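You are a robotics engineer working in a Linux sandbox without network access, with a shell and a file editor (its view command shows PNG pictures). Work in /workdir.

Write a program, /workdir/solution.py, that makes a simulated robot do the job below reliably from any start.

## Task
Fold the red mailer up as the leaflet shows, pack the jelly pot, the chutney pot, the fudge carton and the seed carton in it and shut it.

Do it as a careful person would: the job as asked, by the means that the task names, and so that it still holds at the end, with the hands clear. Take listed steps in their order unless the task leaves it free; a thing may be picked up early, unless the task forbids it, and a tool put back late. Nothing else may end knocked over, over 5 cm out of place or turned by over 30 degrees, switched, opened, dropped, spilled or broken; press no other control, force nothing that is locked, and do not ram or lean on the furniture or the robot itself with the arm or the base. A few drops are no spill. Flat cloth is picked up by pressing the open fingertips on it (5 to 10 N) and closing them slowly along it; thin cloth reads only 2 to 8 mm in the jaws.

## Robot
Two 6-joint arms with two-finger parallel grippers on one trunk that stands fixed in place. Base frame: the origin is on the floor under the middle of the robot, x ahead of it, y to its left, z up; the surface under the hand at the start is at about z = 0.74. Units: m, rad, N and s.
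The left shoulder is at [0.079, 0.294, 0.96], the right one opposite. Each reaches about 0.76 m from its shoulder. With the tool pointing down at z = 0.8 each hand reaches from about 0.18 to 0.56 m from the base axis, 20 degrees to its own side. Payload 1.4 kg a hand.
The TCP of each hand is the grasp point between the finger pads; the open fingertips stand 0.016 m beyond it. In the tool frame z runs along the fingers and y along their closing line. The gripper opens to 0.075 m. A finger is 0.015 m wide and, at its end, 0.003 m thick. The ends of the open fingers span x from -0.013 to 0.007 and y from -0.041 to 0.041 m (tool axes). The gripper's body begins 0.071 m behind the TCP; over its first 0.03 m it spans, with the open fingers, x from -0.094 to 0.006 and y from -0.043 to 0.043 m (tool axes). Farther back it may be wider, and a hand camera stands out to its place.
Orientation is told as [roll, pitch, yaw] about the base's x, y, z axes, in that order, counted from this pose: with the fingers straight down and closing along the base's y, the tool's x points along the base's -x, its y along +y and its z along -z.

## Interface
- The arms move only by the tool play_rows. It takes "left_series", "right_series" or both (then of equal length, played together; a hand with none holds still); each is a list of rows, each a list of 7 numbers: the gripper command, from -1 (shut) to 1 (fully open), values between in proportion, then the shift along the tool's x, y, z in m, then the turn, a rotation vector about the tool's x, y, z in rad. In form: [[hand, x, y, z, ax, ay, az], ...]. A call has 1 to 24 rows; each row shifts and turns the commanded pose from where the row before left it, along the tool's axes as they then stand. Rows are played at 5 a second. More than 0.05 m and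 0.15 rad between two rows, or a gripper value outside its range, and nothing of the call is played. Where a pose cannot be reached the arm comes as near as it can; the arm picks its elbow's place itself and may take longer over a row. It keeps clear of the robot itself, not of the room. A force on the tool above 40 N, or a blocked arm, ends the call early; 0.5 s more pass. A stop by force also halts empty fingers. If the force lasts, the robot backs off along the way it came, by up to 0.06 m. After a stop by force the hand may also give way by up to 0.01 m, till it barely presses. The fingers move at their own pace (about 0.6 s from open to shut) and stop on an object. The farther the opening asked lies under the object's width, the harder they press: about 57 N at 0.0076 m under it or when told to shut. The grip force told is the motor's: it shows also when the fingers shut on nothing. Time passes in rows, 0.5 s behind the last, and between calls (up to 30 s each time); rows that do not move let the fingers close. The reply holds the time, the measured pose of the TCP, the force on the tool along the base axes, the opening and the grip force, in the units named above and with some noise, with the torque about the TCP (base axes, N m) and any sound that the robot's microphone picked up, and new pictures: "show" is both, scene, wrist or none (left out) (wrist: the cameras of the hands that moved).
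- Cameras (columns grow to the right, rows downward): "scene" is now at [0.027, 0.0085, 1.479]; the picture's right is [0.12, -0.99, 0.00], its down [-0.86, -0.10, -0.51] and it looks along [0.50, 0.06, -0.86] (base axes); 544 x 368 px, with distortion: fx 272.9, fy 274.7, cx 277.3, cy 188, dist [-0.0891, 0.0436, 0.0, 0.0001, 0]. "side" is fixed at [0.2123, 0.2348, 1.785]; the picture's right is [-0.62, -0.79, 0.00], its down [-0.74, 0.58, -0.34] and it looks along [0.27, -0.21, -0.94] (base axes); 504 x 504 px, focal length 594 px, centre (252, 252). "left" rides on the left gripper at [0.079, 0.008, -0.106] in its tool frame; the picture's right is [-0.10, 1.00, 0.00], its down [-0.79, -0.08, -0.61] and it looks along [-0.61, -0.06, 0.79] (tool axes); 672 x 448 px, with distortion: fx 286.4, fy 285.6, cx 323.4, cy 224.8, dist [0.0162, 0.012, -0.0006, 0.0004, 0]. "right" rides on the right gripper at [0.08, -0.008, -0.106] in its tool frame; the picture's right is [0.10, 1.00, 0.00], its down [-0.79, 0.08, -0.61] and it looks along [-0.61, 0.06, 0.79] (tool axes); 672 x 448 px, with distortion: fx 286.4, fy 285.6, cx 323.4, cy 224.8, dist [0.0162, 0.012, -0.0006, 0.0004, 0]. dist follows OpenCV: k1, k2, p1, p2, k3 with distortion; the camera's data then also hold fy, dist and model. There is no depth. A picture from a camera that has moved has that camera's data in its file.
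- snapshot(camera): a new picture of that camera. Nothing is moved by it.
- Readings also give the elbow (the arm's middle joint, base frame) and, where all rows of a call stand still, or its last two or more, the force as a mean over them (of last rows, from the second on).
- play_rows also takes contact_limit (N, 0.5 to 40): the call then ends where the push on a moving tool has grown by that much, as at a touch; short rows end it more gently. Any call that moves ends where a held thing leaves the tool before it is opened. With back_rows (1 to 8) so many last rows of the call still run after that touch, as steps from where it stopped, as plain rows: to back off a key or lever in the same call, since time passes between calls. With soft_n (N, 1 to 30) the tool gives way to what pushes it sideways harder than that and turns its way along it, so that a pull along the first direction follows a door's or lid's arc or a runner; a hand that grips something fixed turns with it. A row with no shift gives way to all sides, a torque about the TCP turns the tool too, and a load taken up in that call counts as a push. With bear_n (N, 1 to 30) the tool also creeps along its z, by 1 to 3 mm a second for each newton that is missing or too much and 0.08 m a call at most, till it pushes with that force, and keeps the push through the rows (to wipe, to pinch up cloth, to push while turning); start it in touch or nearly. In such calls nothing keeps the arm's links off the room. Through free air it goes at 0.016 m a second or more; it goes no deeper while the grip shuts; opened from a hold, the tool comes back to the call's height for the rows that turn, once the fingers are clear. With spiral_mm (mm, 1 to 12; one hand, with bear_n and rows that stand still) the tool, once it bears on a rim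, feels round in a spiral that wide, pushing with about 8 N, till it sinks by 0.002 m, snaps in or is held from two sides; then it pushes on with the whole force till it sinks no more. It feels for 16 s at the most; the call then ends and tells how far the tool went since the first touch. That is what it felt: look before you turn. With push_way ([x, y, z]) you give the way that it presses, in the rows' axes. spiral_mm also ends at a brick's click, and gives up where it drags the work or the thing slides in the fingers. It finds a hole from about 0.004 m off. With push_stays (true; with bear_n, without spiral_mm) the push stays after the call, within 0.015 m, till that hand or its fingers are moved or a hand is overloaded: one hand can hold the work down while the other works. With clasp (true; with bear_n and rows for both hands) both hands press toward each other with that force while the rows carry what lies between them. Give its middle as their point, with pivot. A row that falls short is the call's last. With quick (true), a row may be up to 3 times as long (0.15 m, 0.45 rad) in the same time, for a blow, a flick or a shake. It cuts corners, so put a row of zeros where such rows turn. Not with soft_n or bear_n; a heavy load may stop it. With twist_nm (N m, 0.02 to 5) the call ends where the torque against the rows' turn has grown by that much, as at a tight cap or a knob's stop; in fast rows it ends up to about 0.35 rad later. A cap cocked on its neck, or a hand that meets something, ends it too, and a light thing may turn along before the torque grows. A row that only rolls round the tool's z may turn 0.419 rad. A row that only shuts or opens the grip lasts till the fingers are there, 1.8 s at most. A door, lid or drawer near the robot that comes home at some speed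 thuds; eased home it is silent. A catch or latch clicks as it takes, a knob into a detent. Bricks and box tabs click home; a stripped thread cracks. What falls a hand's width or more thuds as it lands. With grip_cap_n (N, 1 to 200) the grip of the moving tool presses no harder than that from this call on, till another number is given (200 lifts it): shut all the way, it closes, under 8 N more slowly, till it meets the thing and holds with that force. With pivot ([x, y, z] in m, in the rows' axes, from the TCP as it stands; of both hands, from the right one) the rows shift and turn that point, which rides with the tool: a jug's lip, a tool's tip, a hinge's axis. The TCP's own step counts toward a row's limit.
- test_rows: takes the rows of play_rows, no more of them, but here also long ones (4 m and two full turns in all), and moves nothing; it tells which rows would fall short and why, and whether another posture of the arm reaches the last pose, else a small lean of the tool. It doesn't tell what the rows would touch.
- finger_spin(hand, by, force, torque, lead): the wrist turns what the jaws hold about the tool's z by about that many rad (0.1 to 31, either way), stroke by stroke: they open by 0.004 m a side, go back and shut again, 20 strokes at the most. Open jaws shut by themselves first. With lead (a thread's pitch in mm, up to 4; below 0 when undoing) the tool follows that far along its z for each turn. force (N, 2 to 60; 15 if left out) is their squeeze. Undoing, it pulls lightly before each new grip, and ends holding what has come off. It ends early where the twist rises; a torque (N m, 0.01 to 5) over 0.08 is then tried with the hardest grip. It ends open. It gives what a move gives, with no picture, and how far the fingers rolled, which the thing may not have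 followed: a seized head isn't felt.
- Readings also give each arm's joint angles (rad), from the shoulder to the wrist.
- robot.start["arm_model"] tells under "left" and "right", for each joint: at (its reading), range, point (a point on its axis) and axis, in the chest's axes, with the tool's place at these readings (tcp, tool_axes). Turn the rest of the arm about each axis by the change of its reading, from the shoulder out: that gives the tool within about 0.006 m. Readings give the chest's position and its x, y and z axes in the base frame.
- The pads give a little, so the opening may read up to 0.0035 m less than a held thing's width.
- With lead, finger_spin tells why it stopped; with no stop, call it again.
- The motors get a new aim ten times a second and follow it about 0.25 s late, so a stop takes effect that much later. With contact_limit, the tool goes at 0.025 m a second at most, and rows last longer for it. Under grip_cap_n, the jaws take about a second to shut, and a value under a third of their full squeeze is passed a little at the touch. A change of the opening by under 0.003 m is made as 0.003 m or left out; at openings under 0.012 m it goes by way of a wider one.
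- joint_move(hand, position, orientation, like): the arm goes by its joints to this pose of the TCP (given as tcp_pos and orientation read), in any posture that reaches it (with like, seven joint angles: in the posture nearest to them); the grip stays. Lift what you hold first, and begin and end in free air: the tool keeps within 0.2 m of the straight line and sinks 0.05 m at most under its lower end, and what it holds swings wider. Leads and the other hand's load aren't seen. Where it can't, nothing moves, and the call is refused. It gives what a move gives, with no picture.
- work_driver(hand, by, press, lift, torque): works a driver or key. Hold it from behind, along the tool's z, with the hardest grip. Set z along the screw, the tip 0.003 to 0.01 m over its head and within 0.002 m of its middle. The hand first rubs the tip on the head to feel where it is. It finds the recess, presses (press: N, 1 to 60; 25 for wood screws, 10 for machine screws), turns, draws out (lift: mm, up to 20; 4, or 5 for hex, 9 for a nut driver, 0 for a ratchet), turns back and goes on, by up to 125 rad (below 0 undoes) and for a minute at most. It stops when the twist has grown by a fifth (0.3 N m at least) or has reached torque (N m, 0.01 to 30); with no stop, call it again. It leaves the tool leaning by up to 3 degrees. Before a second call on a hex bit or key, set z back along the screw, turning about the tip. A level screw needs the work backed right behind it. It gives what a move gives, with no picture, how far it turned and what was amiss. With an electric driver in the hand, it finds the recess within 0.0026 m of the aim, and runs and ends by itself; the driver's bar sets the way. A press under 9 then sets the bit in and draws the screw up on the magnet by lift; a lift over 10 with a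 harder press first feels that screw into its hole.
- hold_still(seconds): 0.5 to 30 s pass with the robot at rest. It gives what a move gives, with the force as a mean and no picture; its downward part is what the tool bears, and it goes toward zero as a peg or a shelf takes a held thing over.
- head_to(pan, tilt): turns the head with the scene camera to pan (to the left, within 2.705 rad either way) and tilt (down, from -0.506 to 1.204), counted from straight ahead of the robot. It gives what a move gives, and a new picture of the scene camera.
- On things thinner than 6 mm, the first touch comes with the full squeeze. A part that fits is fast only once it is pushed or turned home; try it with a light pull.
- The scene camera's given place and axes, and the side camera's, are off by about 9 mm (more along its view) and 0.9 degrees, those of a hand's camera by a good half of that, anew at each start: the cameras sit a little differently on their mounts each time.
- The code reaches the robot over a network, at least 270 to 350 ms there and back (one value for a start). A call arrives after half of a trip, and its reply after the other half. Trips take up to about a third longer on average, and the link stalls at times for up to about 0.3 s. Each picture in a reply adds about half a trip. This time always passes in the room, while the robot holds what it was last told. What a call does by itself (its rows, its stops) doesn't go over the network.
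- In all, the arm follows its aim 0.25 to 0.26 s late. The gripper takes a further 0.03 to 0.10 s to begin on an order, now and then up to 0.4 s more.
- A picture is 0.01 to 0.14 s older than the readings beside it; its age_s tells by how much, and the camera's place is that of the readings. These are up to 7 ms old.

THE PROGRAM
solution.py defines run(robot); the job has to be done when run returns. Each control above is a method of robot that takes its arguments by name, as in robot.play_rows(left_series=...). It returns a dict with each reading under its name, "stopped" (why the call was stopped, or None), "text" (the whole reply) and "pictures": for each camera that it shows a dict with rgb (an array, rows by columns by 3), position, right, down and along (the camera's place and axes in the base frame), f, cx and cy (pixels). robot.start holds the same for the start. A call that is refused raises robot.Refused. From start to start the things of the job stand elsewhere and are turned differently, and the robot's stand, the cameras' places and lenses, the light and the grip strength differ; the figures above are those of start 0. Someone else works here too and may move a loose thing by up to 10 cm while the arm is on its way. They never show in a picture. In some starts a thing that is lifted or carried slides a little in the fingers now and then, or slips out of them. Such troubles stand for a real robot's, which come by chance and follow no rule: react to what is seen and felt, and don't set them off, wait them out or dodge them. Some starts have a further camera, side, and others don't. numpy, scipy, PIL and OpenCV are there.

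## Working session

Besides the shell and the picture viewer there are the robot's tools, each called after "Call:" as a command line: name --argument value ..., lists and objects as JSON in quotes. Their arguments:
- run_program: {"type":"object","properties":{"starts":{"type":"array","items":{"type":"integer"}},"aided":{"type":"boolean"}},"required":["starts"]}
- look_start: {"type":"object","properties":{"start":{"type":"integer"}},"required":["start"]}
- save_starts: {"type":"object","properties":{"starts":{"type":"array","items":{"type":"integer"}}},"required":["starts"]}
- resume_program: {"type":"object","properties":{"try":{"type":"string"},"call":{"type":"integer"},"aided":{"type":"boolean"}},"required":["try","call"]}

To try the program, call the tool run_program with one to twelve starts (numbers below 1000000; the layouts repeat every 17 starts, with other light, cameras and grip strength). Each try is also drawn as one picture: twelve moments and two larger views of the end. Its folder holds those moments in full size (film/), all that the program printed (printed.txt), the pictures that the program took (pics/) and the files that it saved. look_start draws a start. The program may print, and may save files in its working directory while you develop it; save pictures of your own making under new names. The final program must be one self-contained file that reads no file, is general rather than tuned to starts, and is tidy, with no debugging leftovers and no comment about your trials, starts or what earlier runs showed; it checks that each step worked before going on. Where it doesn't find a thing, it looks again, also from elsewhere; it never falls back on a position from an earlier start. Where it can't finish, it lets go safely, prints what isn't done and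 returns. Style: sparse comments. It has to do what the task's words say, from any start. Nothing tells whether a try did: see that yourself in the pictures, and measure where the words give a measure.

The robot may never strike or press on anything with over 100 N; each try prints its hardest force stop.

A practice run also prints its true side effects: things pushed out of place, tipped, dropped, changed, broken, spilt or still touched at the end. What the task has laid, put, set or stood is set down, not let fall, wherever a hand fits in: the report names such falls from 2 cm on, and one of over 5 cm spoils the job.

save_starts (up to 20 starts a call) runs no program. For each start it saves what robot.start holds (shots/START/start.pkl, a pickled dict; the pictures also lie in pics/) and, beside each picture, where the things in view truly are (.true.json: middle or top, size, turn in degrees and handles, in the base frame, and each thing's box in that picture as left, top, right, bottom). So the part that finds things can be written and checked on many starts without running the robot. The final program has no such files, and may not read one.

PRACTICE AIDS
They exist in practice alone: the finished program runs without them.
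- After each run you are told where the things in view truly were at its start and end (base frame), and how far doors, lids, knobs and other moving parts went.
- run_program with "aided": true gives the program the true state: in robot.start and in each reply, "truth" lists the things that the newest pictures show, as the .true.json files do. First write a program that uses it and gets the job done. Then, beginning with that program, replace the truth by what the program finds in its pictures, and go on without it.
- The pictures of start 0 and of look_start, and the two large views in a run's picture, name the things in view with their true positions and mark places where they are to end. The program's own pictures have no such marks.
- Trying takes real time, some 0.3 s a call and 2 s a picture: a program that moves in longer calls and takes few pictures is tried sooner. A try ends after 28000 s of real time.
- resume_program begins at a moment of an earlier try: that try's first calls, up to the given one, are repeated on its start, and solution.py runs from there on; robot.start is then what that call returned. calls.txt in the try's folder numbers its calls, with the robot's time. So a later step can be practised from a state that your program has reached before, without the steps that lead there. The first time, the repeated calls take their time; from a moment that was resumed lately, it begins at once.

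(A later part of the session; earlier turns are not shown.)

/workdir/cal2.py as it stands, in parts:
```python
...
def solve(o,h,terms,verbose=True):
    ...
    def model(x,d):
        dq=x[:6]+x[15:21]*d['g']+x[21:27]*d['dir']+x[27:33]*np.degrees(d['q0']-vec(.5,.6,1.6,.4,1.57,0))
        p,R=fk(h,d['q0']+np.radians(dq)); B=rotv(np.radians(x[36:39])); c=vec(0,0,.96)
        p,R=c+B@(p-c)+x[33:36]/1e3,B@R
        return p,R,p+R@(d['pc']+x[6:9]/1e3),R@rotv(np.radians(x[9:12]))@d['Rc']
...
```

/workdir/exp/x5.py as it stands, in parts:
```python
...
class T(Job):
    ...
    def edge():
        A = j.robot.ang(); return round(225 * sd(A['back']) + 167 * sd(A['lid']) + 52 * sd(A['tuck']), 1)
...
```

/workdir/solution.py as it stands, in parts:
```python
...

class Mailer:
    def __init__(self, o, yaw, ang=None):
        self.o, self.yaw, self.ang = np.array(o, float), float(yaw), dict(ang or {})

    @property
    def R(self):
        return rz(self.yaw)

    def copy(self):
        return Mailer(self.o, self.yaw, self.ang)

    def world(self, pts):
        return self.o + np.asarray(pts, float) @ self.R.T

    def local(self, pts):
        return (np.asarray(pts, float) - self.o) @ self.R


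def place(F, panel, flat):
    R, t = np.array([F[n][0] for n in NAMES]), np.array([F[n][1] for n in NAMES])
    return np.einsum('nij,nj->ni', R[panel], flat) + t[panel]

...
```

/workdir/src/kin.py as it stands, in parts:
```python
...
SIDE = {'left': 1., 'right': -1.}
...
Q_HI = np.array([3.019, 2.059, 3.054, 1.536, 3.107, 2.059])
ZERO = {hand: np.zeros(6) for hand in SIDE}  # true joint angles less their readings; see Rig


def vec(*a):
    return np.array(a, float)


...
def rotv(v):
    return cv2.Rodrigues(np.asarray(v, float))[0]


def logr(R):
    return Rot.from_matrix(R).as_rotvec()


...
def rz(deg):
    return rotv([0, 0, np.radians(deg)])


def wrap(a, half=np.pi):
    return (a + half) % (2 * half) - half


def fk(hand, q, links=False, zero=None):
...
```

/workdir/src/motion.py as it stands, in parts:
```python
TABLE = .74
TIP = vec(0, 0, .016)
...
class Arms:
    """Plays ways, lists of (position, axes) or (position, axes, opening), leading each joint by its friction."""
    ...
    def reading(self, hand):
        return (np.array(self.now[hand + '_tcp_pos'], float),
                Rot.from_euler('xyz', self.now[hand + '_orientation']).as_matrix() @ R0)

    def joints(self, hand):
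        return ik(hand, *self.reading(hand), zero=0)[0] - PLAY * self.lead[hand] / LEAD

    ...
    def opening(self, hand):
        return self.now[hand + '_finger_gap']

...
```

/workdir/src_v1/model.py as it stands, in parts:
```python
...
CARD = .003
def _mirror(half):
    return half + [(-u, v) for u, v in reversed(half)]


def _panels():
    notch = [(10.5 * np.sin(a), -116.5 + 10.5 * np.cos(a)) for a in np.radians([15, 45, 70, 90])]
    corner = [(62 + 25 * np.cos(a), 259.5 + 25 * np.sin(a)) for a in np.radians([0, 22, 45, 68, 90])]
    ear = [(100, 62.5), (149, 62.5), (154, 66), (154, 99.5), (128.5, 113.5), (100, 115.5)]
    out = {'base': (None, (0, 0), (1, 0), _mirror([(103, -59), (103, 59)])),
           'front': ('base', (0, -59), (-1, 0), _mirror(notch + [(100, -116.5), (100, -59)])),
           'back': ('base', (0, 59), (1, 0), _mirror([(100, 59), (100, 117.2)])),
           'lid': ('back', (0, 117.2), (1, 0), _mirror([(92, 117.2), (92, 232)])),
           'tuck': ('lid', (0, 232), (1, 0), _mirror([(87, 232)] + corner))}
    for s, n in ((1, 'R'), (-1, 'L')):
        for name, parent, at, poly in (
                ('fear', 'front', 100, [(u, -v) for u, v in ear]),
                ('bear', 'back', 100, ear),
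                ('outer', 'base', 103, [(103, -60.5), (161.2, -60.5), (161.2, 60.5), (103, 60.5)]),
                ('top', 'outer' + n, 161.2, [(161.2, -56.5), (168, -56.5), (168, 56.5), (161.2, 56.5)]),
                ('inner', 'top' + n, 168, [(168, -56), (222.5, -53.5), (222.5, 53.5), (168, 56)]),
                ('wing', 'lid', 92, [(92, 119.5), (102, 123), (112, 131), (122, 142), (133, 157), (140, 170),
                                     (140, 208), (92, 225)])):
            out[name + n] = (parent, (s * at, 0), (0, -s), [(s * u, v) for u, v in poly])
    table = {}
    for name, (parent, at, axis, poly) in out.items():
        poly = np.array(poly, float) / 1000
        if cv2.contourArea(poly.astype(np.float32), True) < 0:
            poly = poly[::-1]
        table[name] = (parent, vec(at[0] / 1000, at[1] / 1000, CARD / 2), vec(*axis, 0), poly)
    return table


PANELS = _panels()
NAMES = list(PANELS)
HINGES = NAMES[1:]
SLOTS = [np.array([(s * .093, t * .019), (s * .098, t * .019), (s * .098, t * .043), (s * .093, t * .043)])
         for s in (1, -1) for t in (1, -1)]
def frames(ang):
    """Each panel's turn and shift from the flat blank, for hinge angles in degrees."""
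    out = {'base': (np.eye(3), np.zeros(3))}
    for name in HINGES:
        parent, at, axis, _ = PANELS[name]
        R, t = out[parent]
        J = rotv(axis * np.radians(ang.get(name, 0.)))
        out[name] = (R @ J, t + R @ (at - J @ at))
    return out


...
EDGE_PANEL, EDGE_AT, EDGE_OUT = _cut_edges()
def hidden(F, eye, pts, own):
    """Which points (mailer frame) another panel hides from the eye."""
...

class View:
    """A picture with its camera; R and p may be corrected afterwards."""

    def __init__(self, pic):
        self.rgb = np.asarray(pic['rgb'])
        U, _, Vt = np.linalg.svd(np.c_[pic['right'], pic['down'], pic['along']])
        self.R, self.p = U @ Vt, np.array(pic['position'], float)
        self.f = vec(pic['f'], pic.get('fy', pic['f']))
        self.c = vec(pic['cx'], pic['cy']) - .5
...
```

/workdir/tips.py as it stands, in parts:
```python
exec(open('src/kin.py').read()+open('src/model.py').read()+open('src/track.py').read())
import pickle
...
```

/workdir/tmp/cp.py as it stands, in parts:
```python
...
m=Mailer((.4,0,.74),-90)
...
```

View /workdir/tmp/a.png

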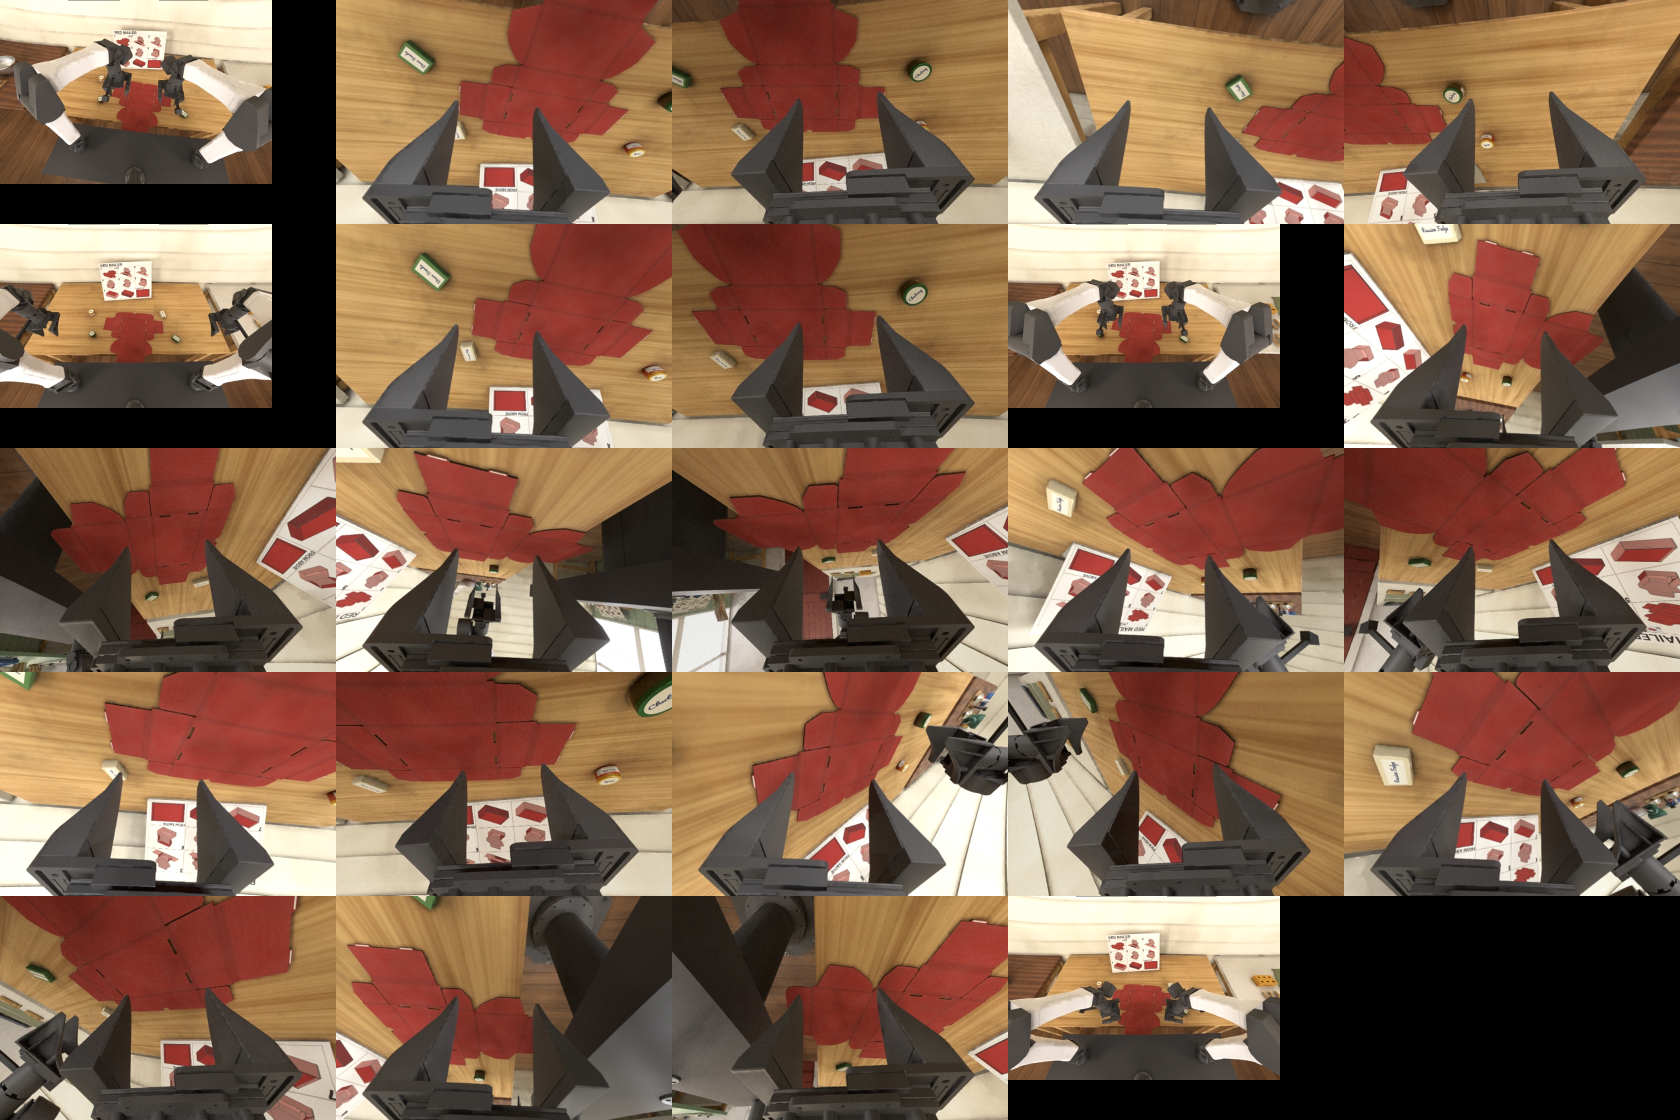

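```bash
cd /workdir && python3 - <<'E'
import re
s=open('src/model.py').read()
i=s.index('class View:')
s=s[:i].rstrip()+'\n'
s=s.replace("out = {'base': (None, (0, 0), (1, 0), _mirror([(103, -59), (103, 59)])),","out = {'base': (None, (0, 59), (-1, 0), _mirror([(103, -59), (103, 59)])),")
s=s.replace("HINGES = NAMES[1:]\n","")
s=s.replace('''    """Each panel's turn and shift from the flat blank, for hinge angles in degrees."""
    out = {'base': (np.eye(3), np.zeros(3))}
    for name in HINGES:
        parent, at, axis, _ = PANELS[name]
        R, t = out[parent]
''','''    """Each panel's turn and shift from the flat blank, for hinge angles in degrees; the base can tip backward."""
    out = {}
    for name, (parent, at, axis, _) in PANELS.items():
        R, t = out.get(parent, (np.eye(3), np.zeros(3)))
''')
s+='''

class Mailer:
    def __init__(self, o, yaw, ang=None):
        self.o, self.yaw, self.ang = np.array(o, float), float(yaw), {**dict.fromkeys(NAMES, 0.), **(ang or {})}
        self.R = rz(self.yaw)

    def moved(self, x=0., y=0., yaw=0., **hinges):
        return Mailer(self.o + (x, y, 0), self.yaw + yaw, {k: a + hinges.get(k, 0.) for k, a in self.ang.items()})

    def world(self, pts):
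        return self.o + np.asarray(pts, float) @ self.R.T

    def local(self, pts):
        return (np.asarray(pts, float) - self.o) @ self.R


def place(F, panel, flat):
    R, t = np.array([F[n][0] for n in NAMES]), np.array([F[n][1] for n in NAMES])
    return np.einsum('nij,nj->ni', R[panel], flat) + t[panel]
'''
open('src/model.py','w').write(s)
s=open('src/kin.py').read()
s=s.replace("ZERO = {hand: np.zeros(6) for hand in SIDE}  # true joint angles less their readings; see Rig\n",
"""# What calibrate() finds: each camera's shift and turn on its mount, then the true joint angles less their readings.
OFF = {camera: np.zeros(12) for camera in ('left', 'right', 'scene', 'side')}
ZERO = {hand: OFF[hand][6:] for hand in SIDE}
""")
open('src/kin.py','w').write(s)
E
cat > src/track.py <<'E'


def hand_hulls(p, R, gap):
    """Convex pieces that cover a gripper with its camera."""
    out = []
    for s in (-1, 1):
        rings = [[(x, s * (gap / 2 + y), z) for x in xs for y in (0, thick)] for xs, thick, z in
                 (((.006, -.005), .003, .016), ((.006, -.028), .008, -.008), ((.006, -.075), .028, -.06))]
        out += [rings[0] + rings[1], rings[1] + rings[2]]
    wide = max(.045, gap / 2 + .028)
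    for xs, ys, zs in (((-.1, .008), (-wide, wide), (-.092, -.056)), ((-.075, -.013), (-.031, .031), (-.2, -.09)),
                       ((.07, .105), (-.022, .022), (-.135, -.1)), ((-.02, .08), (-.012, .012), (-.14, -.118))):
        out.append([(x, y, z) for x in xs for y in ys for z in zs])
    return [p + np.array(h) @ R.T for h in out]


def arm_hulls(hand, q):
    links = fk(hand, q, True)[2]
    ball = np.array([(x, y, z) for x in (-1, 0, 1) for y in (-1, 0, 1) for z in (-1, 0, 1) if x or y or z], float)
    ball /= np.linalg.norm(ball, axis=1, keepdims=True)
    return [np.r_[links[i][0] + ball * r, links[i + 1][0] + ball * r] for i, r in ((1, .06), (2, .065), (3, .058))]


def redness(c):
    return np.log((c[..., 0] + 6) / (c[..., 1] + 6))


class View:
    """A picture, with its camera's true place p and axes R."""

    def __init__(self, name, pic, arms):
        self.name, self.rgb = name, np.asarray(pic['rgb'])
        self.img = cv2.GaussianBlur(self.rgb.astype(np.float32), (0, 0), .6)
        self.h, self.w = self.rgb.shape[:2]
        self.f = vec(pic['f'], pic.get('fy', pic['f']))
        self.c = vec(pic['cx'], pic['cy']) - .5
        self.k = np.array(pic.get('dist', np.zeros(5)), float)
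        self.arms = {h: (arms.joints(h), arms.opening(h)) for h in SIDE}
        p, R = np.array(pic['position'], float), Rot.from_matrix(np.c_[pic['right'], pic['down'], pic['along']]).as_matrix()
        o, A = arms.reading(name) if name in SIDE else (0, np.eye(3))
        self.told = A.T @ (p - o), A.T @ R
        self.refresh()

    def mount(self, off):
        p, R = self.told
        return p + R @ off[:3], R @ rotv(off[3:6])

    def camera(self, off):
        p, R = self.mount(off)
        o, A = fk(self.name, self.arms[self.name][0], zero=off[6:]) if self.name in SIDE else (0, np.eye(3))
        return o + A @ p, A @ R

    def refresh(self):
        """Places the camera, and marks as blind what the robot hides."""
        self.p, self.R = self.camera(OFF[self.name])
        mask = np.zeros((self.h, self.w), np.uint8)
        for hand, (q, gap) in self.arms.items():
            hulls = hand_hulls(*fk(hand, q), gap)
            for hull in hulls[:5] if hand == self.name else hulls + arm_hulls(hand, q):
                Q = (hull - self.p) @ self.R
                if (Q[:, 2] > .02).sum() > 2:
                    px = np.clip(self.pixels(Q[Q[:, 2] > .02]), -3000, 3000)
                    cv2.fillConvexPoly(mask, cv2.convexHull(px.astype(np.int32)), 1)
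        self.blind = cv2.dilate(mask, np.ones((9, 9), np.uint8))

    def pixels(self, Q):
        xy = Q[..., :2] / np.maximum(Q[..., 2:], 1e-3)
        r2 = np.minimum((xy ** 2).sum(-1, keepdims=True), 3.)
        k1, k2, p1, p2, k3 = self.k
        tang = 2 * xy * (xy @ vec(p2, p1))[..., None] + r2 * vec(p2, p1)
        return (xy * (1 + r2 * (k1 + r2 * (k2 + r2 * k3))) + tang) * self.f + self.c

    def project(self, P):
        return self.pixels((P - self.p) @ self.R)

    def on_level(self, px, z):
        K = np.array([[self.f[0], 0, self.c[0]], [0, self.f[1], self.c[1]], [0, 0, 1]])
        xy = cv2.undistortPoints(np.asarray(px, float).reshape(-1, 1, 2), K, self.k).reshape(-1, 2)
        d = np.c_[xy, np.ones(len(xy))] @ self.R.T
        return self.p + d * ((z - self.p[2]) / d[:, 2:])

    def sample(self, px, img=None):
        grid = px.astype(np.float32).reshape(len(px), -1, 2)
        img = self.img if img is None else img
        out = cv2.remap(img, grid, None, cv2.INTER_LINEAR, borderMode=cv2.BORDER_CONSTANT, borderValue=(1, 1, 1))
        return out.reshape(px.shape[:-1] + img.shape[2:])

    def sees(self, px):
        return self.sample(px, self.blind) == 0


def match_edges(view, m, reach):
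    """Looks for the end of the red across each visible cut edge."""
    F, eye = frames(m.ang), m.local(view.p)
    up = np.array([(F[n][0].T @ (eye - F[n][1]))[2] > CARD / 2 for n in NAMES])
    flat = np.c_[EDGE_AT, CARD * up[EDGE_PANEL]]
    P = place(F, EDGE_PANEL, flat)
    px = view.project(m.world(P))
    across, along = [view.project(m.world(place(F, EDGE_PANEL, flat + .003 * np.c_[d, 0 * flat[:, 0]]))) - px
                     for d in (EDGE_OUT, EDGE_OUT[:, ::-1] * (-1, 1))]
    n = np.c_[along[:, 1], -along[:, 0]] / (np.linalg.norm(along, axis=1, keepdims=True) + 1e-9)
    width = (n * across).sum(1)
    n *= np.sign(width)[:, None]
    ok = view.sees(px) & (np.abs(width) > .12 * np.linalg.norm(along, axis=1)) & ((m.world(P) - view.p) @ view.R[:, 2] > .04)
    idx = np.flatnonzero(ok)
    idx = idx[~hidden(F, eye, P[idx], EDGE_PANEL[idx])]
    if not len(idx):
        return None
    px, n = px[idx], n[idx]
    s = np.arange(-reach - 4, reach + 4.1, .5)
    col = view.sample(px[:, None] + s[:, None] * n[:, None])
    run = np.cumsum(np.clip((redness(col) - RED) / .25 + .5, 0, 1), 1)
    i = np.arange(8, len(s) - 8)
    score = (run[:, i - 1] - run[:, i - 7]) / 6 - (run[:, i + 3] - run[:, i]) / 3
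    best = (score * np.exp(-.25 * (s[i] / max(reach, 3)) ** 2)).argmax(1)
    k, j = np.arange(len(idx)), i[best]
    a, b = col[k, j - 5], col[k, j + 4]
    mix = ((col[k[:, None], j[:, None] + np.arange(-5, 5)] - b[:, None]) * (a - b)[:, None]).sum(2)
    mix = np.clip(mix / (((a - b) ** 2).sum(1)[:, None] + 1e-6), 0, 1)
    found = px + (s[j] - 2.75 + .5 * mix.sum(1))[:, None] * n
    good = (score[k, best] > .5) & view.sees(found + 3 * n)
    if not good.any():
        return None
    return dict(panel=EDGE_PANEL[idx][good], flat=flat[idx][good], px=found[good], n=n[good], tried=EDGE_PANEL[idx])


RED = .6
APEX = vec(.006, .0016, .016)
MOUNT_SD = np.r_[.007, .007, .009, np.radians([.7, .7, .7, 1.5, 1.2, 1.2, 2.2, 2., 2.])]
JITTER_SD = np.r_[[.0012] * 3, np.radians([.25] * 3)]


def fingertips(views):
    """The pixels of a hand's two open fingertips: the tops of what stays grey in all its pictures."""
    view, out = views[0], []
    warm = np.mean([v.img[..., 0] - .6 * v.img[..., 2] for v in views], 0)
    for guess in view.pixels((open_tips(view) - view.told[0]) @ view.told[1]):
        corner = guess.astype(int) - (55, 60)
        crop = warm[corner[1]:corner[1] + 130, corner[0]:corner[0] + 110]
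        level = np.percentile(crop, (4, 70)).mean()
        fine = cv2.resize(crop, None, fx=4, fy=4, interpolation=cv2.INTER_CUBIC) < level
        parts = cv2.connectedComponents(fine.astype(np.uint8))[1]
        body = parts == np.bincount(parts[-8:][fine[-8:]], minlength=2).argmax()
        top = np.argmax(body.sum(1) >= 8)
        if top < 8 or not 8 < body[top + 24:top + 25].sum() < 80:
            return None
        out.append(corner + (vec(np.nonzero(body[top:top + 12])[1].mean() + .5, top) / 4 - .5))
    return np.array(out)


def open_tips(view):
    return np.array([APEX * (1, s, 1) + (0, s * view.arms[view.name][1] / 2, 0) for s in (-1, 1)])


def fit(m, views, free, reaches=(14, 8, 4, 3), tips=None):
    """Fits the mailer's free values (name: how far each may be off) to its edges in the views.
    With tips, each hand's fingertip pixels, it also fits OFF."""
    cameras = [] if tips is None else sorted({v.name for v in views})
    n, k = len(free), len(free) + 12 * len(cameras)
    sd = np.r_[list(free.values()), np.tile(MOUNT_SD, len(cameras)), np.tile(JITTER_SD, len(views))]
    x, eye = np.zeros(len(sd)), np.eye(len(sd))
    at = {name: np.arange(12) + n + 12 * i for i, name in enumerate(cameras)}
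    for name in cameras:
        x[at[name]] = OFF[name]

    def mailer(x):
        return m.moved(**dict(zip(free, x)))

    def aim(i, x):
        v, y = views[i], x[k + 6 * i:k + 6 * i + 6]
        p, R = v.camera(x[at[v.name]] if cameras else OFF[v.name])
        return p + R @ (y[:3] - np.cross(y[3:], (0, 0, .14))), R @ rotv(y[3:])

    def miss(v, e, P, p, R):
        return ((v.pixels((P - p) @ R) - e['px']) * e['n']).sum(1)

    def tip_miss(v, x):
        p, R = v.mount(x[at[v.name]])
        return (v.pixels((open_tips(v) - p) @ R) - tips[v.name]).ravel()

    for reach in reaches:
        for i, v in enumerate(views):
            if cameras:
                OFF[v.name][:] = x[at[v.name]]
                v.refresh()
            v.p, v.R = aim(i, x)
            v.edges = match_edges(v, mailer(x), reach)
        for scale in (reach / 2, reach / 4, max(reach / 8, .6)):
            H, g = np.diag(1 / sd ** 2), x / sd ** 2
            shapes = [(s, frames(s.ang)) for s in [mailer(x)] + [mailer(x + eye[j] * sd[j] * 1e-3) for j in range(n)]]
            for i, v in enumerate(views):
                if v.edges:
                    e, own = v.edges, np.r_[at.get(v.name, []), k + 6 * i + np.arange(6)].astype(int)
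                    P, *others = [s.world(place(F, e['panel'], e['flat'])) for s, F in shapes]
                    here = aim(i, x)
                    r = e['miss'] = miss(v, e, P, *here)
                    J = [miss(v, e, Q, *here) for Q in others] + [miss(v, e, P, *aim(i, x + eye[j] * sd[j] * 1e-3)) for j in own]
                    own = np.r_[np.arange(n), own]
                    J = (np.array(J) - r).T / (sd[own] * 1e-3)
                    w = 1 / (1 + (r / scale) ** 2) ** 2 / max(2 * scale, 2.5) ** 2
                    H[np.ix_(own, own)] += J.T @ (J * w[:, None])
                    g[own] += J.T @ (r * w)
            for name in tips or ():
                v, own = next(v for v in views if v.name == name), at[name]
                r = tip_miss(v, x)
                J = (np.array([tip_miss(v, x + eye[j] * sd[j] * 1e-3) for j in own]) - r).T / (sd[own] * 1e-3)
                H[np.ix_(own, own)] += J.T @ J / 1.2 ** 2
                g[own] += J.T @ r / 1.2 ** 2
            x = x - np.linalg.solve(H, g)
    for name in cameras:
        OFF[name][:] = x[at[name]]
    out = mailer(x)
    out.spread = dict(zip(free, np.sqrt(np.diag(np.linalg.inv(H)))))
    out.hits, out.tried = np.zeros(len(NAMES)), np.zeros(len(NAMES))
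    for i, v in enumerate(views):
        v.jitter = x[k + 6 * i:k + 6 * i + 6]  #D
        if v.edges:
            out.hits += np.bincount(v.edges['panel'][np.abs(v.edges['miss']) < 1.5], minlength=len(NAMES))
            out.tried += np.bincount(v.edges['tried'], minlength=len(NAMES))
    return out


def top_view(view, xs, ys, z):
    """The picture laid on a level, rows along x and columns along y, and where it shows that level."""
    px = view.project(np.stack(np.broadcast_arrays(xs[:, None], ys, z), -1))
    return view.sample(px), view.sees(px)


def find_blank(view, cell=.005):
    xs, ys = np.arange(-.1, .95, cell), np.arange(-.65, .65, cell)
    colour, seen = top_view(view, xs, ys, TABLE + CARD)
    red = (np.where(redness(colour) > RED, 1, -1) * seen).astype(np.float32)
    best, half = (0, None), int(.32 / cell)
    for yaw in range(-180, 180, 4):
        shape = np.zeros((2 * half + 1,) * 2, np.uint8)
        for *_, poly in PANELS.values():
            cv2.fillPoly(shape, [np.round((poly @ rz(yaw)[:2, :2].T)[:, ::-1] / cell + half).astype(np.int32)], 1)
        weights = 2. * shape - cv2.dilate(shape, np.ones((9, 9), np.uint8))
        _, score, _, (j, i) = cv2.minMaxLoc(cv2.matchTemplate(red, weights.astype(np.float32), cv2.TM_CCORR))
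        if score / np.abs(weights).sum() > best[0]:
            best = score / np.abs(weights).sum(), Mailer((xs[i + half], ys[j + half], TABLE), yaw)
    return best[1] if best[0] > .45 else None
E
cat > dev.py <<'E'
import pickle, sys, time, types, os
for _f in os.environ.get('SRC','kin model track motion').split():
    exec(open(f'/workdir/src/{_f}.py').read())
np.set_printoptions(precision=2,suppress=True,linewidth=200)
def unpickle(f):
    out=[]
    with open(f,'rb') as f:
        while f.peek(1): out.append(pickle.load(f))
    return out
def load(run):
    out=unpickle(f'/workdir/runs/{run}/log.pkl'); now={}
    st={d['n']:d for d in unpickle(f'/workdir/runs/{run}/state.pkl')} if os.path.exists(f'/workdir/runs/{run}/state.pkl') else {}
    for e in out:
        now={**now,**e['r']}
        for k in ('pictures','truth','heard'): now[k]=e['r'].get(k)
        e['r']=now; e['state']=st.get(e['n'])
    return out
def arms_of(e):
    a=Arms(types.SimpleNamespace(start=e['r']))
    if e.get('state'): a.lead=e['state']['arms'][2]
    return a
def views_of(e):
    a=arms_of(e); out=[View(c,p,a) for c,p in (e['r'].get('pictures') or {}).items()]
    for v in out: v.n=e['n']
    return out
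AB={'front wall':'front','back wall':'back','lid':'lid','tuck flap':'tuck'}
for a,n in(('right','R'),('left','L')):
    AB.update({f'{a} front ear':'fear'+n,f'{a} back ear':'bear'+n,f'{a} outer wall':'outer'+n,f'{a} wall top':'top'+n,f'{a} inner wall':'inner'+n,f'{a} lid wing':'wing'+n})
def truth(T,old=None):
    ang=dict(old.ang) if old else {}; m=old
    for t in T or []:
        if t['name']=='red mailer': m=Mailer(vec(*t['centre'][:2],.74),t['yaw'])
        elif 'now' in t: ang[AB[t['name'][11:]]]=t['now']
    return Mailer(m.o,m.yaw,ang)
def reset():
    for o in OFF.values(): o[:]=0
def draw(v,m,sc=1):
    im=cv2.resize(v.rgb,None,fx=sc,fy=sc,interpolation=cv2.INTER_CUBIC)
    F=frames(m.ang); eye=m.local(v.p)
    for c in cv2.findContours(v.blind.astype(np.uint8),cv2.RETR_LIST,cv2.CHAIN_APPROX_NONE)[0]: cv2.polylines(im,[(c*sc).astype(np.int32)],True,(0,120,255),1)
    up=np.array([(F[n][0].T@(eye-F[n][1]))[2]>CARD/2 for n in NAMES]); P=place(F,EDGE_PANEL,np.c_[EDGE_AT,CARD*up[EDGE_PANEL]])
    for p in v.project(m.world(P[~hidden(F,eye,P,EDGE_PANEL)])):
        if np.abs(p).max()<2000: cv2.circle(im,tuple(((p+.5)*sc).astype(int)),1,(255,255,0),-1)
    if getattr(v,'edges',None) and 'miss' in v.edges:
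        for p,r in zip(v.edges['px'],v.edges['miss']): cv2.circle(im,tuple(((p+.5)*sc).astype(int)),1,(0,255,0) if abs(r)<1.5 else (255,0,255),-1)
    return im
def tile(ims,cols,out='/workdir/tmp/a.png'):
    h=max(i.shape[0] for i in ims);w=max(i.shape[1] for i in ims)
    W=np.zeros((h*((len(ims)+cols-1)//cols),w*cols,3),np.uint8)
    for k,i in enumerate(ims): W[k//cols*h:k//cols*h+i.shape[0],k%cols*w:k%cols*w+i.shape[1]]=i
    cv2.imwrite(out,W[...,::-1])
E
cat > tmp/cal3.py <<'E'
import sys; sys.path.insert(0,'/workdir')
from dev import *
res={}
for s in sys.argv[1:]:
    reset(); L=load(f'058_start{s}'); T=truth(L[0]['r']['truth'])
    V=[v for e in L[1:] for v in views_of(e)]
    t=time.time(); m=find_blank(next(v for v in V if v.name=='scene')); t1=time.time()-t
    tips={h:fingertips([v for v in V if v.name==h]) for h in SIDE}
    f=fit(m,V,dict(x=.03,y=.03,yaw=4),(48,32,20,12,6,3),tips); t2=time.time()-t
    print(s,'coarse',(m.o-T.o)[:2]*1e3,round(wrap(m.yaw-T.yaw,180),1),'fit',(f.o-T.o)[:2]*1e3,round(wrap(f.yaw-T.yaw,180),2),'hits',int(f.hits.sum()),int(f.tried.sum()),'t %.1f %.1f'%(t1,t2))
    for c in OFF: print('   ',c,OFF[c][:3]*1e3,np.degrees(OFF[c][3:6]),np.degrees(OFF[c][6:]) if c in SIDE else '', (lambda v:(v.pixels((open_tips(v)-v.mount(OFF[c])[0])@v.mount(OFF[c])[1])-tips[c]).ravel())(next(v for v in V if v.name==c)) if c in SIDE else '')
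    J=np.array([v.jitter for v in V if v.name in SIDE]); print('    jitter',J[:,:3].std(0)*1e3,np.degrees(J[:,3:].std(0)),'worst hit',min((np.abs(v.edges['miss'])<1.5).sum()/len(v.edges['tried']) for v in V if v.edges))
    pickle.dump(({c:o.copy() for c,o in OFF.items()},f.o,f.yaw),open(f'/workdir/tmp/off_{s}.pkl','wb'))
E
python3 tmp/cal3.py 9 3 102 104 106 107 109 114 115 116
```

```text
9 coarse [-17.   4.] 0.0 fit [ 5.94 -3.94] -1.32 hits 5302 7922 t 0.1 1.8
    left [-8.16 -0.11  8.47] [-0.4   0.14  0.43] [ 2.11 -1.12 -0.01 -3.62  1.73 -1.55] [ 0.81 -0.2  -0.87 -0.18]
    right [ -1.28 -13.68  15.75] [ 0.03 -0.37 -0.27] [-2.06 -0.26  0.34 -0.65 -2.3  -0.12] [-0.23 -0.61 -0.33  0.2 ]
    scene [ 1.5  -7.35 13.5 ] [0.75 0.55 0.58]  
    side [-0.21 -0.77  8.31] [0.24 0.09 1.16]  
    jitter [0.37 0.85 0.36] [0.19 0.13 0.18] worst hit 0.49836065573770494
3 coarse [-10.  12.] 0.0 fit [-4.91 -1.88] 0.28 hits 4699 7274 t 0.1 1.9
    left [-2.73  0.6  11.05] [-0.27 -0.04  0.07] [-0.27 -0.13  0.54  1.07 -0.26  2.1 ] [ 0.6  -0.43 -0.5   0.23]
    right [ 2.47  0.81 -3.06] [0.26 0.36 0.46] [ 0.17 -0.11  0.57  0.38  1.26  1.53] [ 0.93  0.02 -0.6  -0.57]
    scene [  4.32  -5.47 -14.41] [0.06 0.9  0.71]  
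    side [ 1.25 -0.53 -3.29] [ 0.04 -0.14 -0.21]  
    jitter [0.46 0.59 0.41] [0.11 0.07 0.11] worst hit 0.5190839694656488
102 coarse [-18.  21.] -2.0 fit [ 5.3  -1.12] -0.23 hits 5594 8652 t 0.2 2.0
    left [-4.52 -0.1   2.42] [-0.1  -0.35  0.21] [-0.61 -0.02 -0.14 -0.83 -1.84 -0.14] [ 0.77 -0.33 -0.28 -0.2 ]
    right [ 1.04 -7.66  3.59] [ 0.04  0.01 -0.48] [ 0.46 -0.27 -0.   -1.68  0.79 -1.01] [ 0.55 -0.13 -1.08 -0.25]
    scene [ 7.65 -5.19 14.29] [ 1.02  1.16 -0.17]  
    side [0.9  2.1  0.05] [-0.19 -0.1  -0.28]  
    jitter [0.4  0.67 0.33] [0.14 0.1  0.16] worst hit 0.543640897755611
104 coarse [-6. 19.] 1.0 fit [-2.96 -2.46] -0.16 hits 6054 8466 t 0.2 1.9
    left [ 2.48 -6.66 -2.88] [-0.22  0.17  0.44] [-0.55 -0.57  0.83 -0.31 -1.63  0.77] [ 0.81 -0.33 -0.22  0.11]
    right [ 4.86  0.28 -1.68] [0.17 0.49 0.1 ] [ 0.23 -0.01 -0.29  0.92  1.28  0.34] [ 0.66 -0.09 -0.85 -0.41]
    scene [ 4.04 -0.19  4.57] [-0.01  1.03  0.09]  
    side [ 1.59 -0.58  0.81] [-0.24  0.42  0.17]  
    jitter [0.39 0.64 0.27] [0.13 0.08 0.12] worst hit 0.625
106 coarse [  1. -17.] 0.0 fit [-2.89  0.78] 0.43 hits 5491 8307 t 0.1 1.9
    left [-2.84  2.8   2.81] [-0.2   0.3  -0.14] [-0.74  0.12 -0.23  1.15 -1.07  0.46] [ 0.87  0.09 -0.73 -0.62]
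    right [ -0.78  -2.97 -13.17] [-0.39 -0.16 -0.01] [ 0.43 -0.17  0.05 -0.85  0.29  1.12] [ 0.01 -0.02 -0.13 -0.04]
    scene [ -2.15   1.01 -11.64] [-0.19 -0.69  0.16]  
    side [-2.19  0.4  -1.57] [-0.17 -0.05 -0.1 ]  
    jitter [0.33 0.58 0.39] [0.13 0.11 0.14] worst hit 0.45652173913043476
107 coarse [-2.  6.] 0.0 fit [-2.93  6.1 ] 0.09 hits 5269 7700 t 0.1 1.9
    left [ -3.19  -1.72 -12.96] [-0.23 -0.04  0.27] [ 1.59  0.12 -0.77  1.3   3.83 -3.87] [ 0.57  0.09 -0.66 -0.52]
    right [ -1.8   -0.25 -10.79] [-0.24 -0.31 -0.16] [-0.05  0.25 -0.14  0.42 -0.58  2.45] [ 0.19 -0.11 -0.66 -0.36]
    scene [0.18 0.24 3.74] [-0.04  0.03 -0.25]  
    side [-1.12  4.53 -3.23] [-0.55 -0.18  0.32]  
    jitter [0.43 0.64 0.4 ] [0.13 0.13 0.13] worst hit 0.5680473372781065
109 coarse [-3. -2.] -2.0 fit [-3.38 -4.18] -0.92 hits 5346 7932 t 0.1 1.9
    left [0.65 4.13 4.19] [-0.11  0.17 -0.01] [ 1.18 -0.06 -0.03 -0.16  1.94  2.56] [ 1.34 -0.05 -0.96  0.32]
    right [-1.83 -3.73  3.71] [-0.28 -0.09 -0.22] [-0.74  0.16 -0.15  1.67 -0.69 -1.04] [-0.18 -0.17  0.04  0.  ]
    scene [ 2.09 -0.83 10.36] [-0.22 -0.2   0.64]  
    side [0.72 2.51 6.86] [0.26 0.38 0.4 ]  
    jitter [0.34 0.48 0.36] [0.11 0.12 0.1 ] worst hit 0.5091575091575091
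114 coarse [-12.   1.] 1.0 fit [-1.76 -0.58] 0.11 hits 5333 7357 t 0.2 1.9
    left [-0.32  0.96 -3.61] [-0.04  0.11 -0.18] [-0.96 -0.17  0.37  0.63 -1.1   2.97] [ 1.07 -0.13 -0.27 -0.64]
    right [ 2.78  2.22 -2.1 ] [ 0.69 -0.36 -0.27] [ 0.56 -0.59  0.17 -0.74  0.44 -1.51] [ 1.04 -0.45 -1.2   0.12]
    scene [ 1.78 -2.06  3.26] [ 0.48  0.22 -0.52]  
    side [ 1.05  0.   17.34] [ 0.02  0.13 -0.62]  
    jitter [0.38 0.75 0.38] [0.17 0.09 0.18] worst hit 0.5119047619047619
115 coarse [-14.   3.] 1.0 fit [5.33 9.87] 1.68 hits 4845 7382 t 0.2 1.9
    left [2.4  2.75 4.79] [-0.03 -0.32 -0.3 ] [-1.8   0.57 -0.7   1.73 -0.79  1.24] [-0.46 -0.42 -0.05  0.55]
    right [ 5.38  2.14 -2.01] [ 0.05 -0.32 -0.16] [ 1.77 -0.09 -0.26 -2.38  0.67  0.82] [ 0.92 -0.52 -1.06 -0.29]
    scene [-3.9  -3.31 -2.65] [ 0.55 -0.37 -0.84]  
    side [-0.55 -1.16 -1.63] [ 0.02  0.03 -1.09]  
    jitter [0.39 0.5  0.38] [0.12 0.11 0.1 ] worst hit 0.505307855626327
116 coarse [  8. -12.] 1.0 fit [-3.76 -3.51] -0.36 hits 5589 8129 t 0.2 1.9
    left [-4.69  7.37 -1.51] [-0.34 -0.03 -0.09] [ 0.52 -0.09 -0.02  0.38  0.61  2.17] [ 1.06  0.29 -0.18 -0.42]
    right [  3.44   1.74 -12.86] [ 0.21  0.13 -0.72] [ 1.26 -0.09  0.34  0.82  3.2  -4.98] [-0.16 -0.92 -1.04  0.63]
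    scene [-2.53  7.3  -8.31] [-0.12 -0.06  0.31]  
    side [ 2.99  1.58 -3.08] [ 0.16  0.45 -0.13]  
    jitter [0.48 0.75 0.35] [0.2  0.13 0.21] worst hit 0.5687830687830688
```

```bash
cd /workdir && cat > tmp/val.py <<'E'
import sys; sys.path.insert(0,'/workdir')
from dev import *
import dev
for s in sys.argv[1:]:
    off,o,yaw=unpickle(f'/workdir/tmp/off_{s}.pkl')[0]
    for c in off: OFF[c][:]=off[c]
    L=load(f'056_start{s}'); m=Mailer(o,yaw)
    dev.JITTER_SD=np.r_[[.006]*3,np.radians([1.5]*3)]
    for h in SIDE:
        E=[]
        for e in L[1:]:
            if e['call']!='snapshot': continue
            for v in views_of(e):
                if v.name!=h: continue
                p0,R0_=v.p.copy(),v.R.copy(); tip=fk(h,v.arms[h][0]); t0=tip[0]+tip[1]@TIP
                f=fit(m,[v],{},(20,12,6,3))
                if f.hits.sum()<80: continue
                t1=v.p+v.R@R0_.T@(t0-p0)
                E.append(np.r_[t0,(t1-t0)*1e3,np.degrees(logr(v.R@R0_.T)),np.degrees(v.arms[h][0])])
        E=np.array(E)
        print(s,h,len(E),'mean',E[:,3:9].mean(0),'sd',E[:,3:9].std(0),'max',np.abs(E[:,3:6]).max(0))
        if s=='9' and h=='left': print(np.round(E,2))
E
python3 tmp/val.py 9 3
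```

```text
9 left 36 mean [ 0.55  4.71 -5.5   0.48 -0.17  0.03] sd [0.57 1.69 1.3  0.21 0.19 0.2 ] max [1.87 7.38 8.19]
[[  0.41  -0.19   0.87   0.81   7.38  -5.06   0.94  -0.12  -0.    55.15  40.59  95.54 -10.65  97.5    4.89]
 [  0.47  -0.05   0.86   0.2    1.92  -5.3    0.57   0.01   0.06  41.63  50.18  60.06  49.29 102.47  19.39]
 [  0.37  -0.13   0.85   1.68   7.37  -3.55   0.66  -0.13  -0.14  49.5   30.57 106.72  -1.34  77.47 -12.5 ]
 [  0.43  -0.1    0.89   0.54   2.19  -7.08   0.55   0.11  -0.    47.42  48.73  55.06  63.79  81.62 -83.38]
 [  0.45  -0.06   0.88   0.82   2.75  -5.81   0.5    0.08  -0.06  35.56  49.69  57.42  59.43  62.41 -61.67]
 [  0.39  -0.17   0.88   1.3    4.68  -5.75   0.89  -0.18  -0.    48.91  36.48  91.48  11.92  61.76 -65.31]
 [  0.38  -0.2    0.86   1.65   7.33  -6.12   0.6   -0.2    0.05  52.32  49.96  65.68  30.73  73.7  -23.29]
 [  0.46  -0.05   0.88  -0.04   0.84  -5.57   0.62  -0.08   0.1   44.34  49.53  56.6   55.9  106.38  21.3 ]
 [  0.47  -0.08   0.84   0.07   4.92  -5.03   0.63  -0.28   0.4   48.35  40.58  95.95  -0.68 119.11  26.15]
 [  0.38  -0.06   0.85  -0.23   2.04  -5.82   0.38  -0.4    0.17  44.94  46.33  67.29  56.83  93.33  39.64]
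 [  0.47  -0.15   0.86  -0.2    6.61  -7.61   0.44   0.03  -0.27  41.27  65.45  35.48  54.3   62.17 -45.48]
 [  0.44  -0.1    0.84   0.4    6.8   -4.89   0.65   0.02  -0.01  55.31  51.66  70.61  32.89 117.29 -18.45]
 [  0.38  -0.07   0.87   0.46   1.89  -7.07   0.28  -0.53   0.11  47.87  47.74  59.64  65.22 101.77  56.27]
 [  0.42  -0.11   0.86   1.08   7.1   -3.91   0.69   0.01  -0.21  53.56  33.75 106.99  -7.98 101.83 -34.44]
 [  0.4   -0.11   0.86   1.28   4.33  -6.29   0.58   0.08  -0.25  49.14  63.54  32.16  75.69  81.89 -42.65]
 [  0.37  -0.18   0.88   0.99   5.38  -8.19   0.19  -0.64  -0.05  57.92  60.48  37.59  70.81 110.81 102.79]
 [  0.41  -0.1    0.89   0.33   4.51  -4.37   0.54  -0.07  -0.36  50.2   31.05  92.9   17.75 100.82  13.22]
 [  0.46  -0.1    0.86   0.48   3.72  -4.4    0.53   0.22  -0.37  36.03  36.25 108.15 -11.59  52.68 -80.77]
 [  0.36  -0.2    0.85   1.19   6.53  -6.83   0.37  -0.14  -0.19  60.34  61.47  42.71  55.86 106.67  38.13]
 [  0.41  -0.12   0.86  -0.17   3.63  -4.78   0.65  -0.45   0.56  38.77  35.36 104.61  -0.63  73.03  75.98]
 [  0.48  -0.09   0.85   0.62   4.38  -6.22   0.57  -0.26   0.28  47.22  44.98  80.35  19.77 116.32  33.  ]
 [  0.45  -0.16   0.87  -0.21   4.03  -6.68   0.46  -0.03  -0.18  38.6   49.41  73.23  19.66  45.61 -50.18]
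 [  0.4   -0.16   0.84   1.87   6.29  -6.71   0.61  -0.12   0.15  48.78  54.46  59.6   41.81  72.18 -34.89]
 [  0.39  -0.15   0.84   0.2    4.14  -7.74   0.53  -0.33   0.16  44.2   63.54  41.4   60.58  74.89  35.6 ]
 [  0.35  -0.12   0.83   0.87   6.54  -3.49   0.66  -0.26   0.17  54.26  31.6  107.04   2.09  89.22  -0.98]
 [  0.49  -0.16   0.9   -0.45   5.21  -7.43   0.47  -0.42   0.17  43.32  46.43  70.98  27.39  96.38 101.91]
 [  0.41  -0.13   0.78   0.02   6.46  -4.38   0.45  -0.16  -0.11  43.58  46.68  96.57  -2.13  65.07 -27.89]
 [  0.4   -0.12   0.75   0.06   5.08  -4.35   0.27  -0.16  -0.1   43.56  49.6   97.6   -4.29  65.69 -27.96]
 [  0.4   -0.12   0.75   0.15   4.34  -3.16  -0.02  -0.05  -0.1   43.63  49.75  97.37  -3.97  66.03 -28.33]
 [  0.41  -0.13   0.76   0.93   4.34  -4.23   0.24  -0.03   0.02  43.72  49.73  97.86  -6.3   65.89 -28.06]
 [  0.4   -0.12   0.75   0.59   4.33  -4.28   0.34  -0.11  -0.06  43.62  49.78  97.07  -3.9   66.02 -27.78]
 [  0.4   -0.13   0.78   0.38   4.68  -6.04   0.47  -0.22   0.14  52.73  53.15  76.62  25.96 106.12  28.86]
 [  0.4   -0.12   0.75   0.73   5.13  -5.84   0.36  -0.26   0.16  52.67  55.36  77.64  24.12 106.13  29.17]
 [  0.4   -0.12   0.75   0.68   4.74  -5.08   0.19  -0.29   0.29  52.82  55.41  77.61  24.29 106.34  29.1 ]
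 [  0.4   -0.12   0.75   0.23   2.98  -3.81  -0.06  -0.44   0.24  52.65  55.42  77.82  24.18 106.29  29.04]
 [  0.41  -0.13   0.76   0.42   5.01  -5.13   0.46  -0.31   0.22  52.87  55.57  75.95  23.94 106.57  29.36]]
9 right 32 mean [-0.15 -0.82 -0.8  -0.58  0.    0.04] sd [1.03 1.45 1.09 0.2  0.15 0.22] max [2.08 3.21 2.98]
3 left 27 mean [-1.24  0.59 -2.24  0.6  -0.16  0.08] sd [1.02 0.66 0.91 0.19 0.19 0.16] max [3.38 2.09 3.53]
3 right 31 mean [-5.26  2.71 -0.37 -0.25  0.06 -0.04] sd [1.1  1.38 1.15 0.18 0.19 0.15] max [7.27 5.02 3.46]
```

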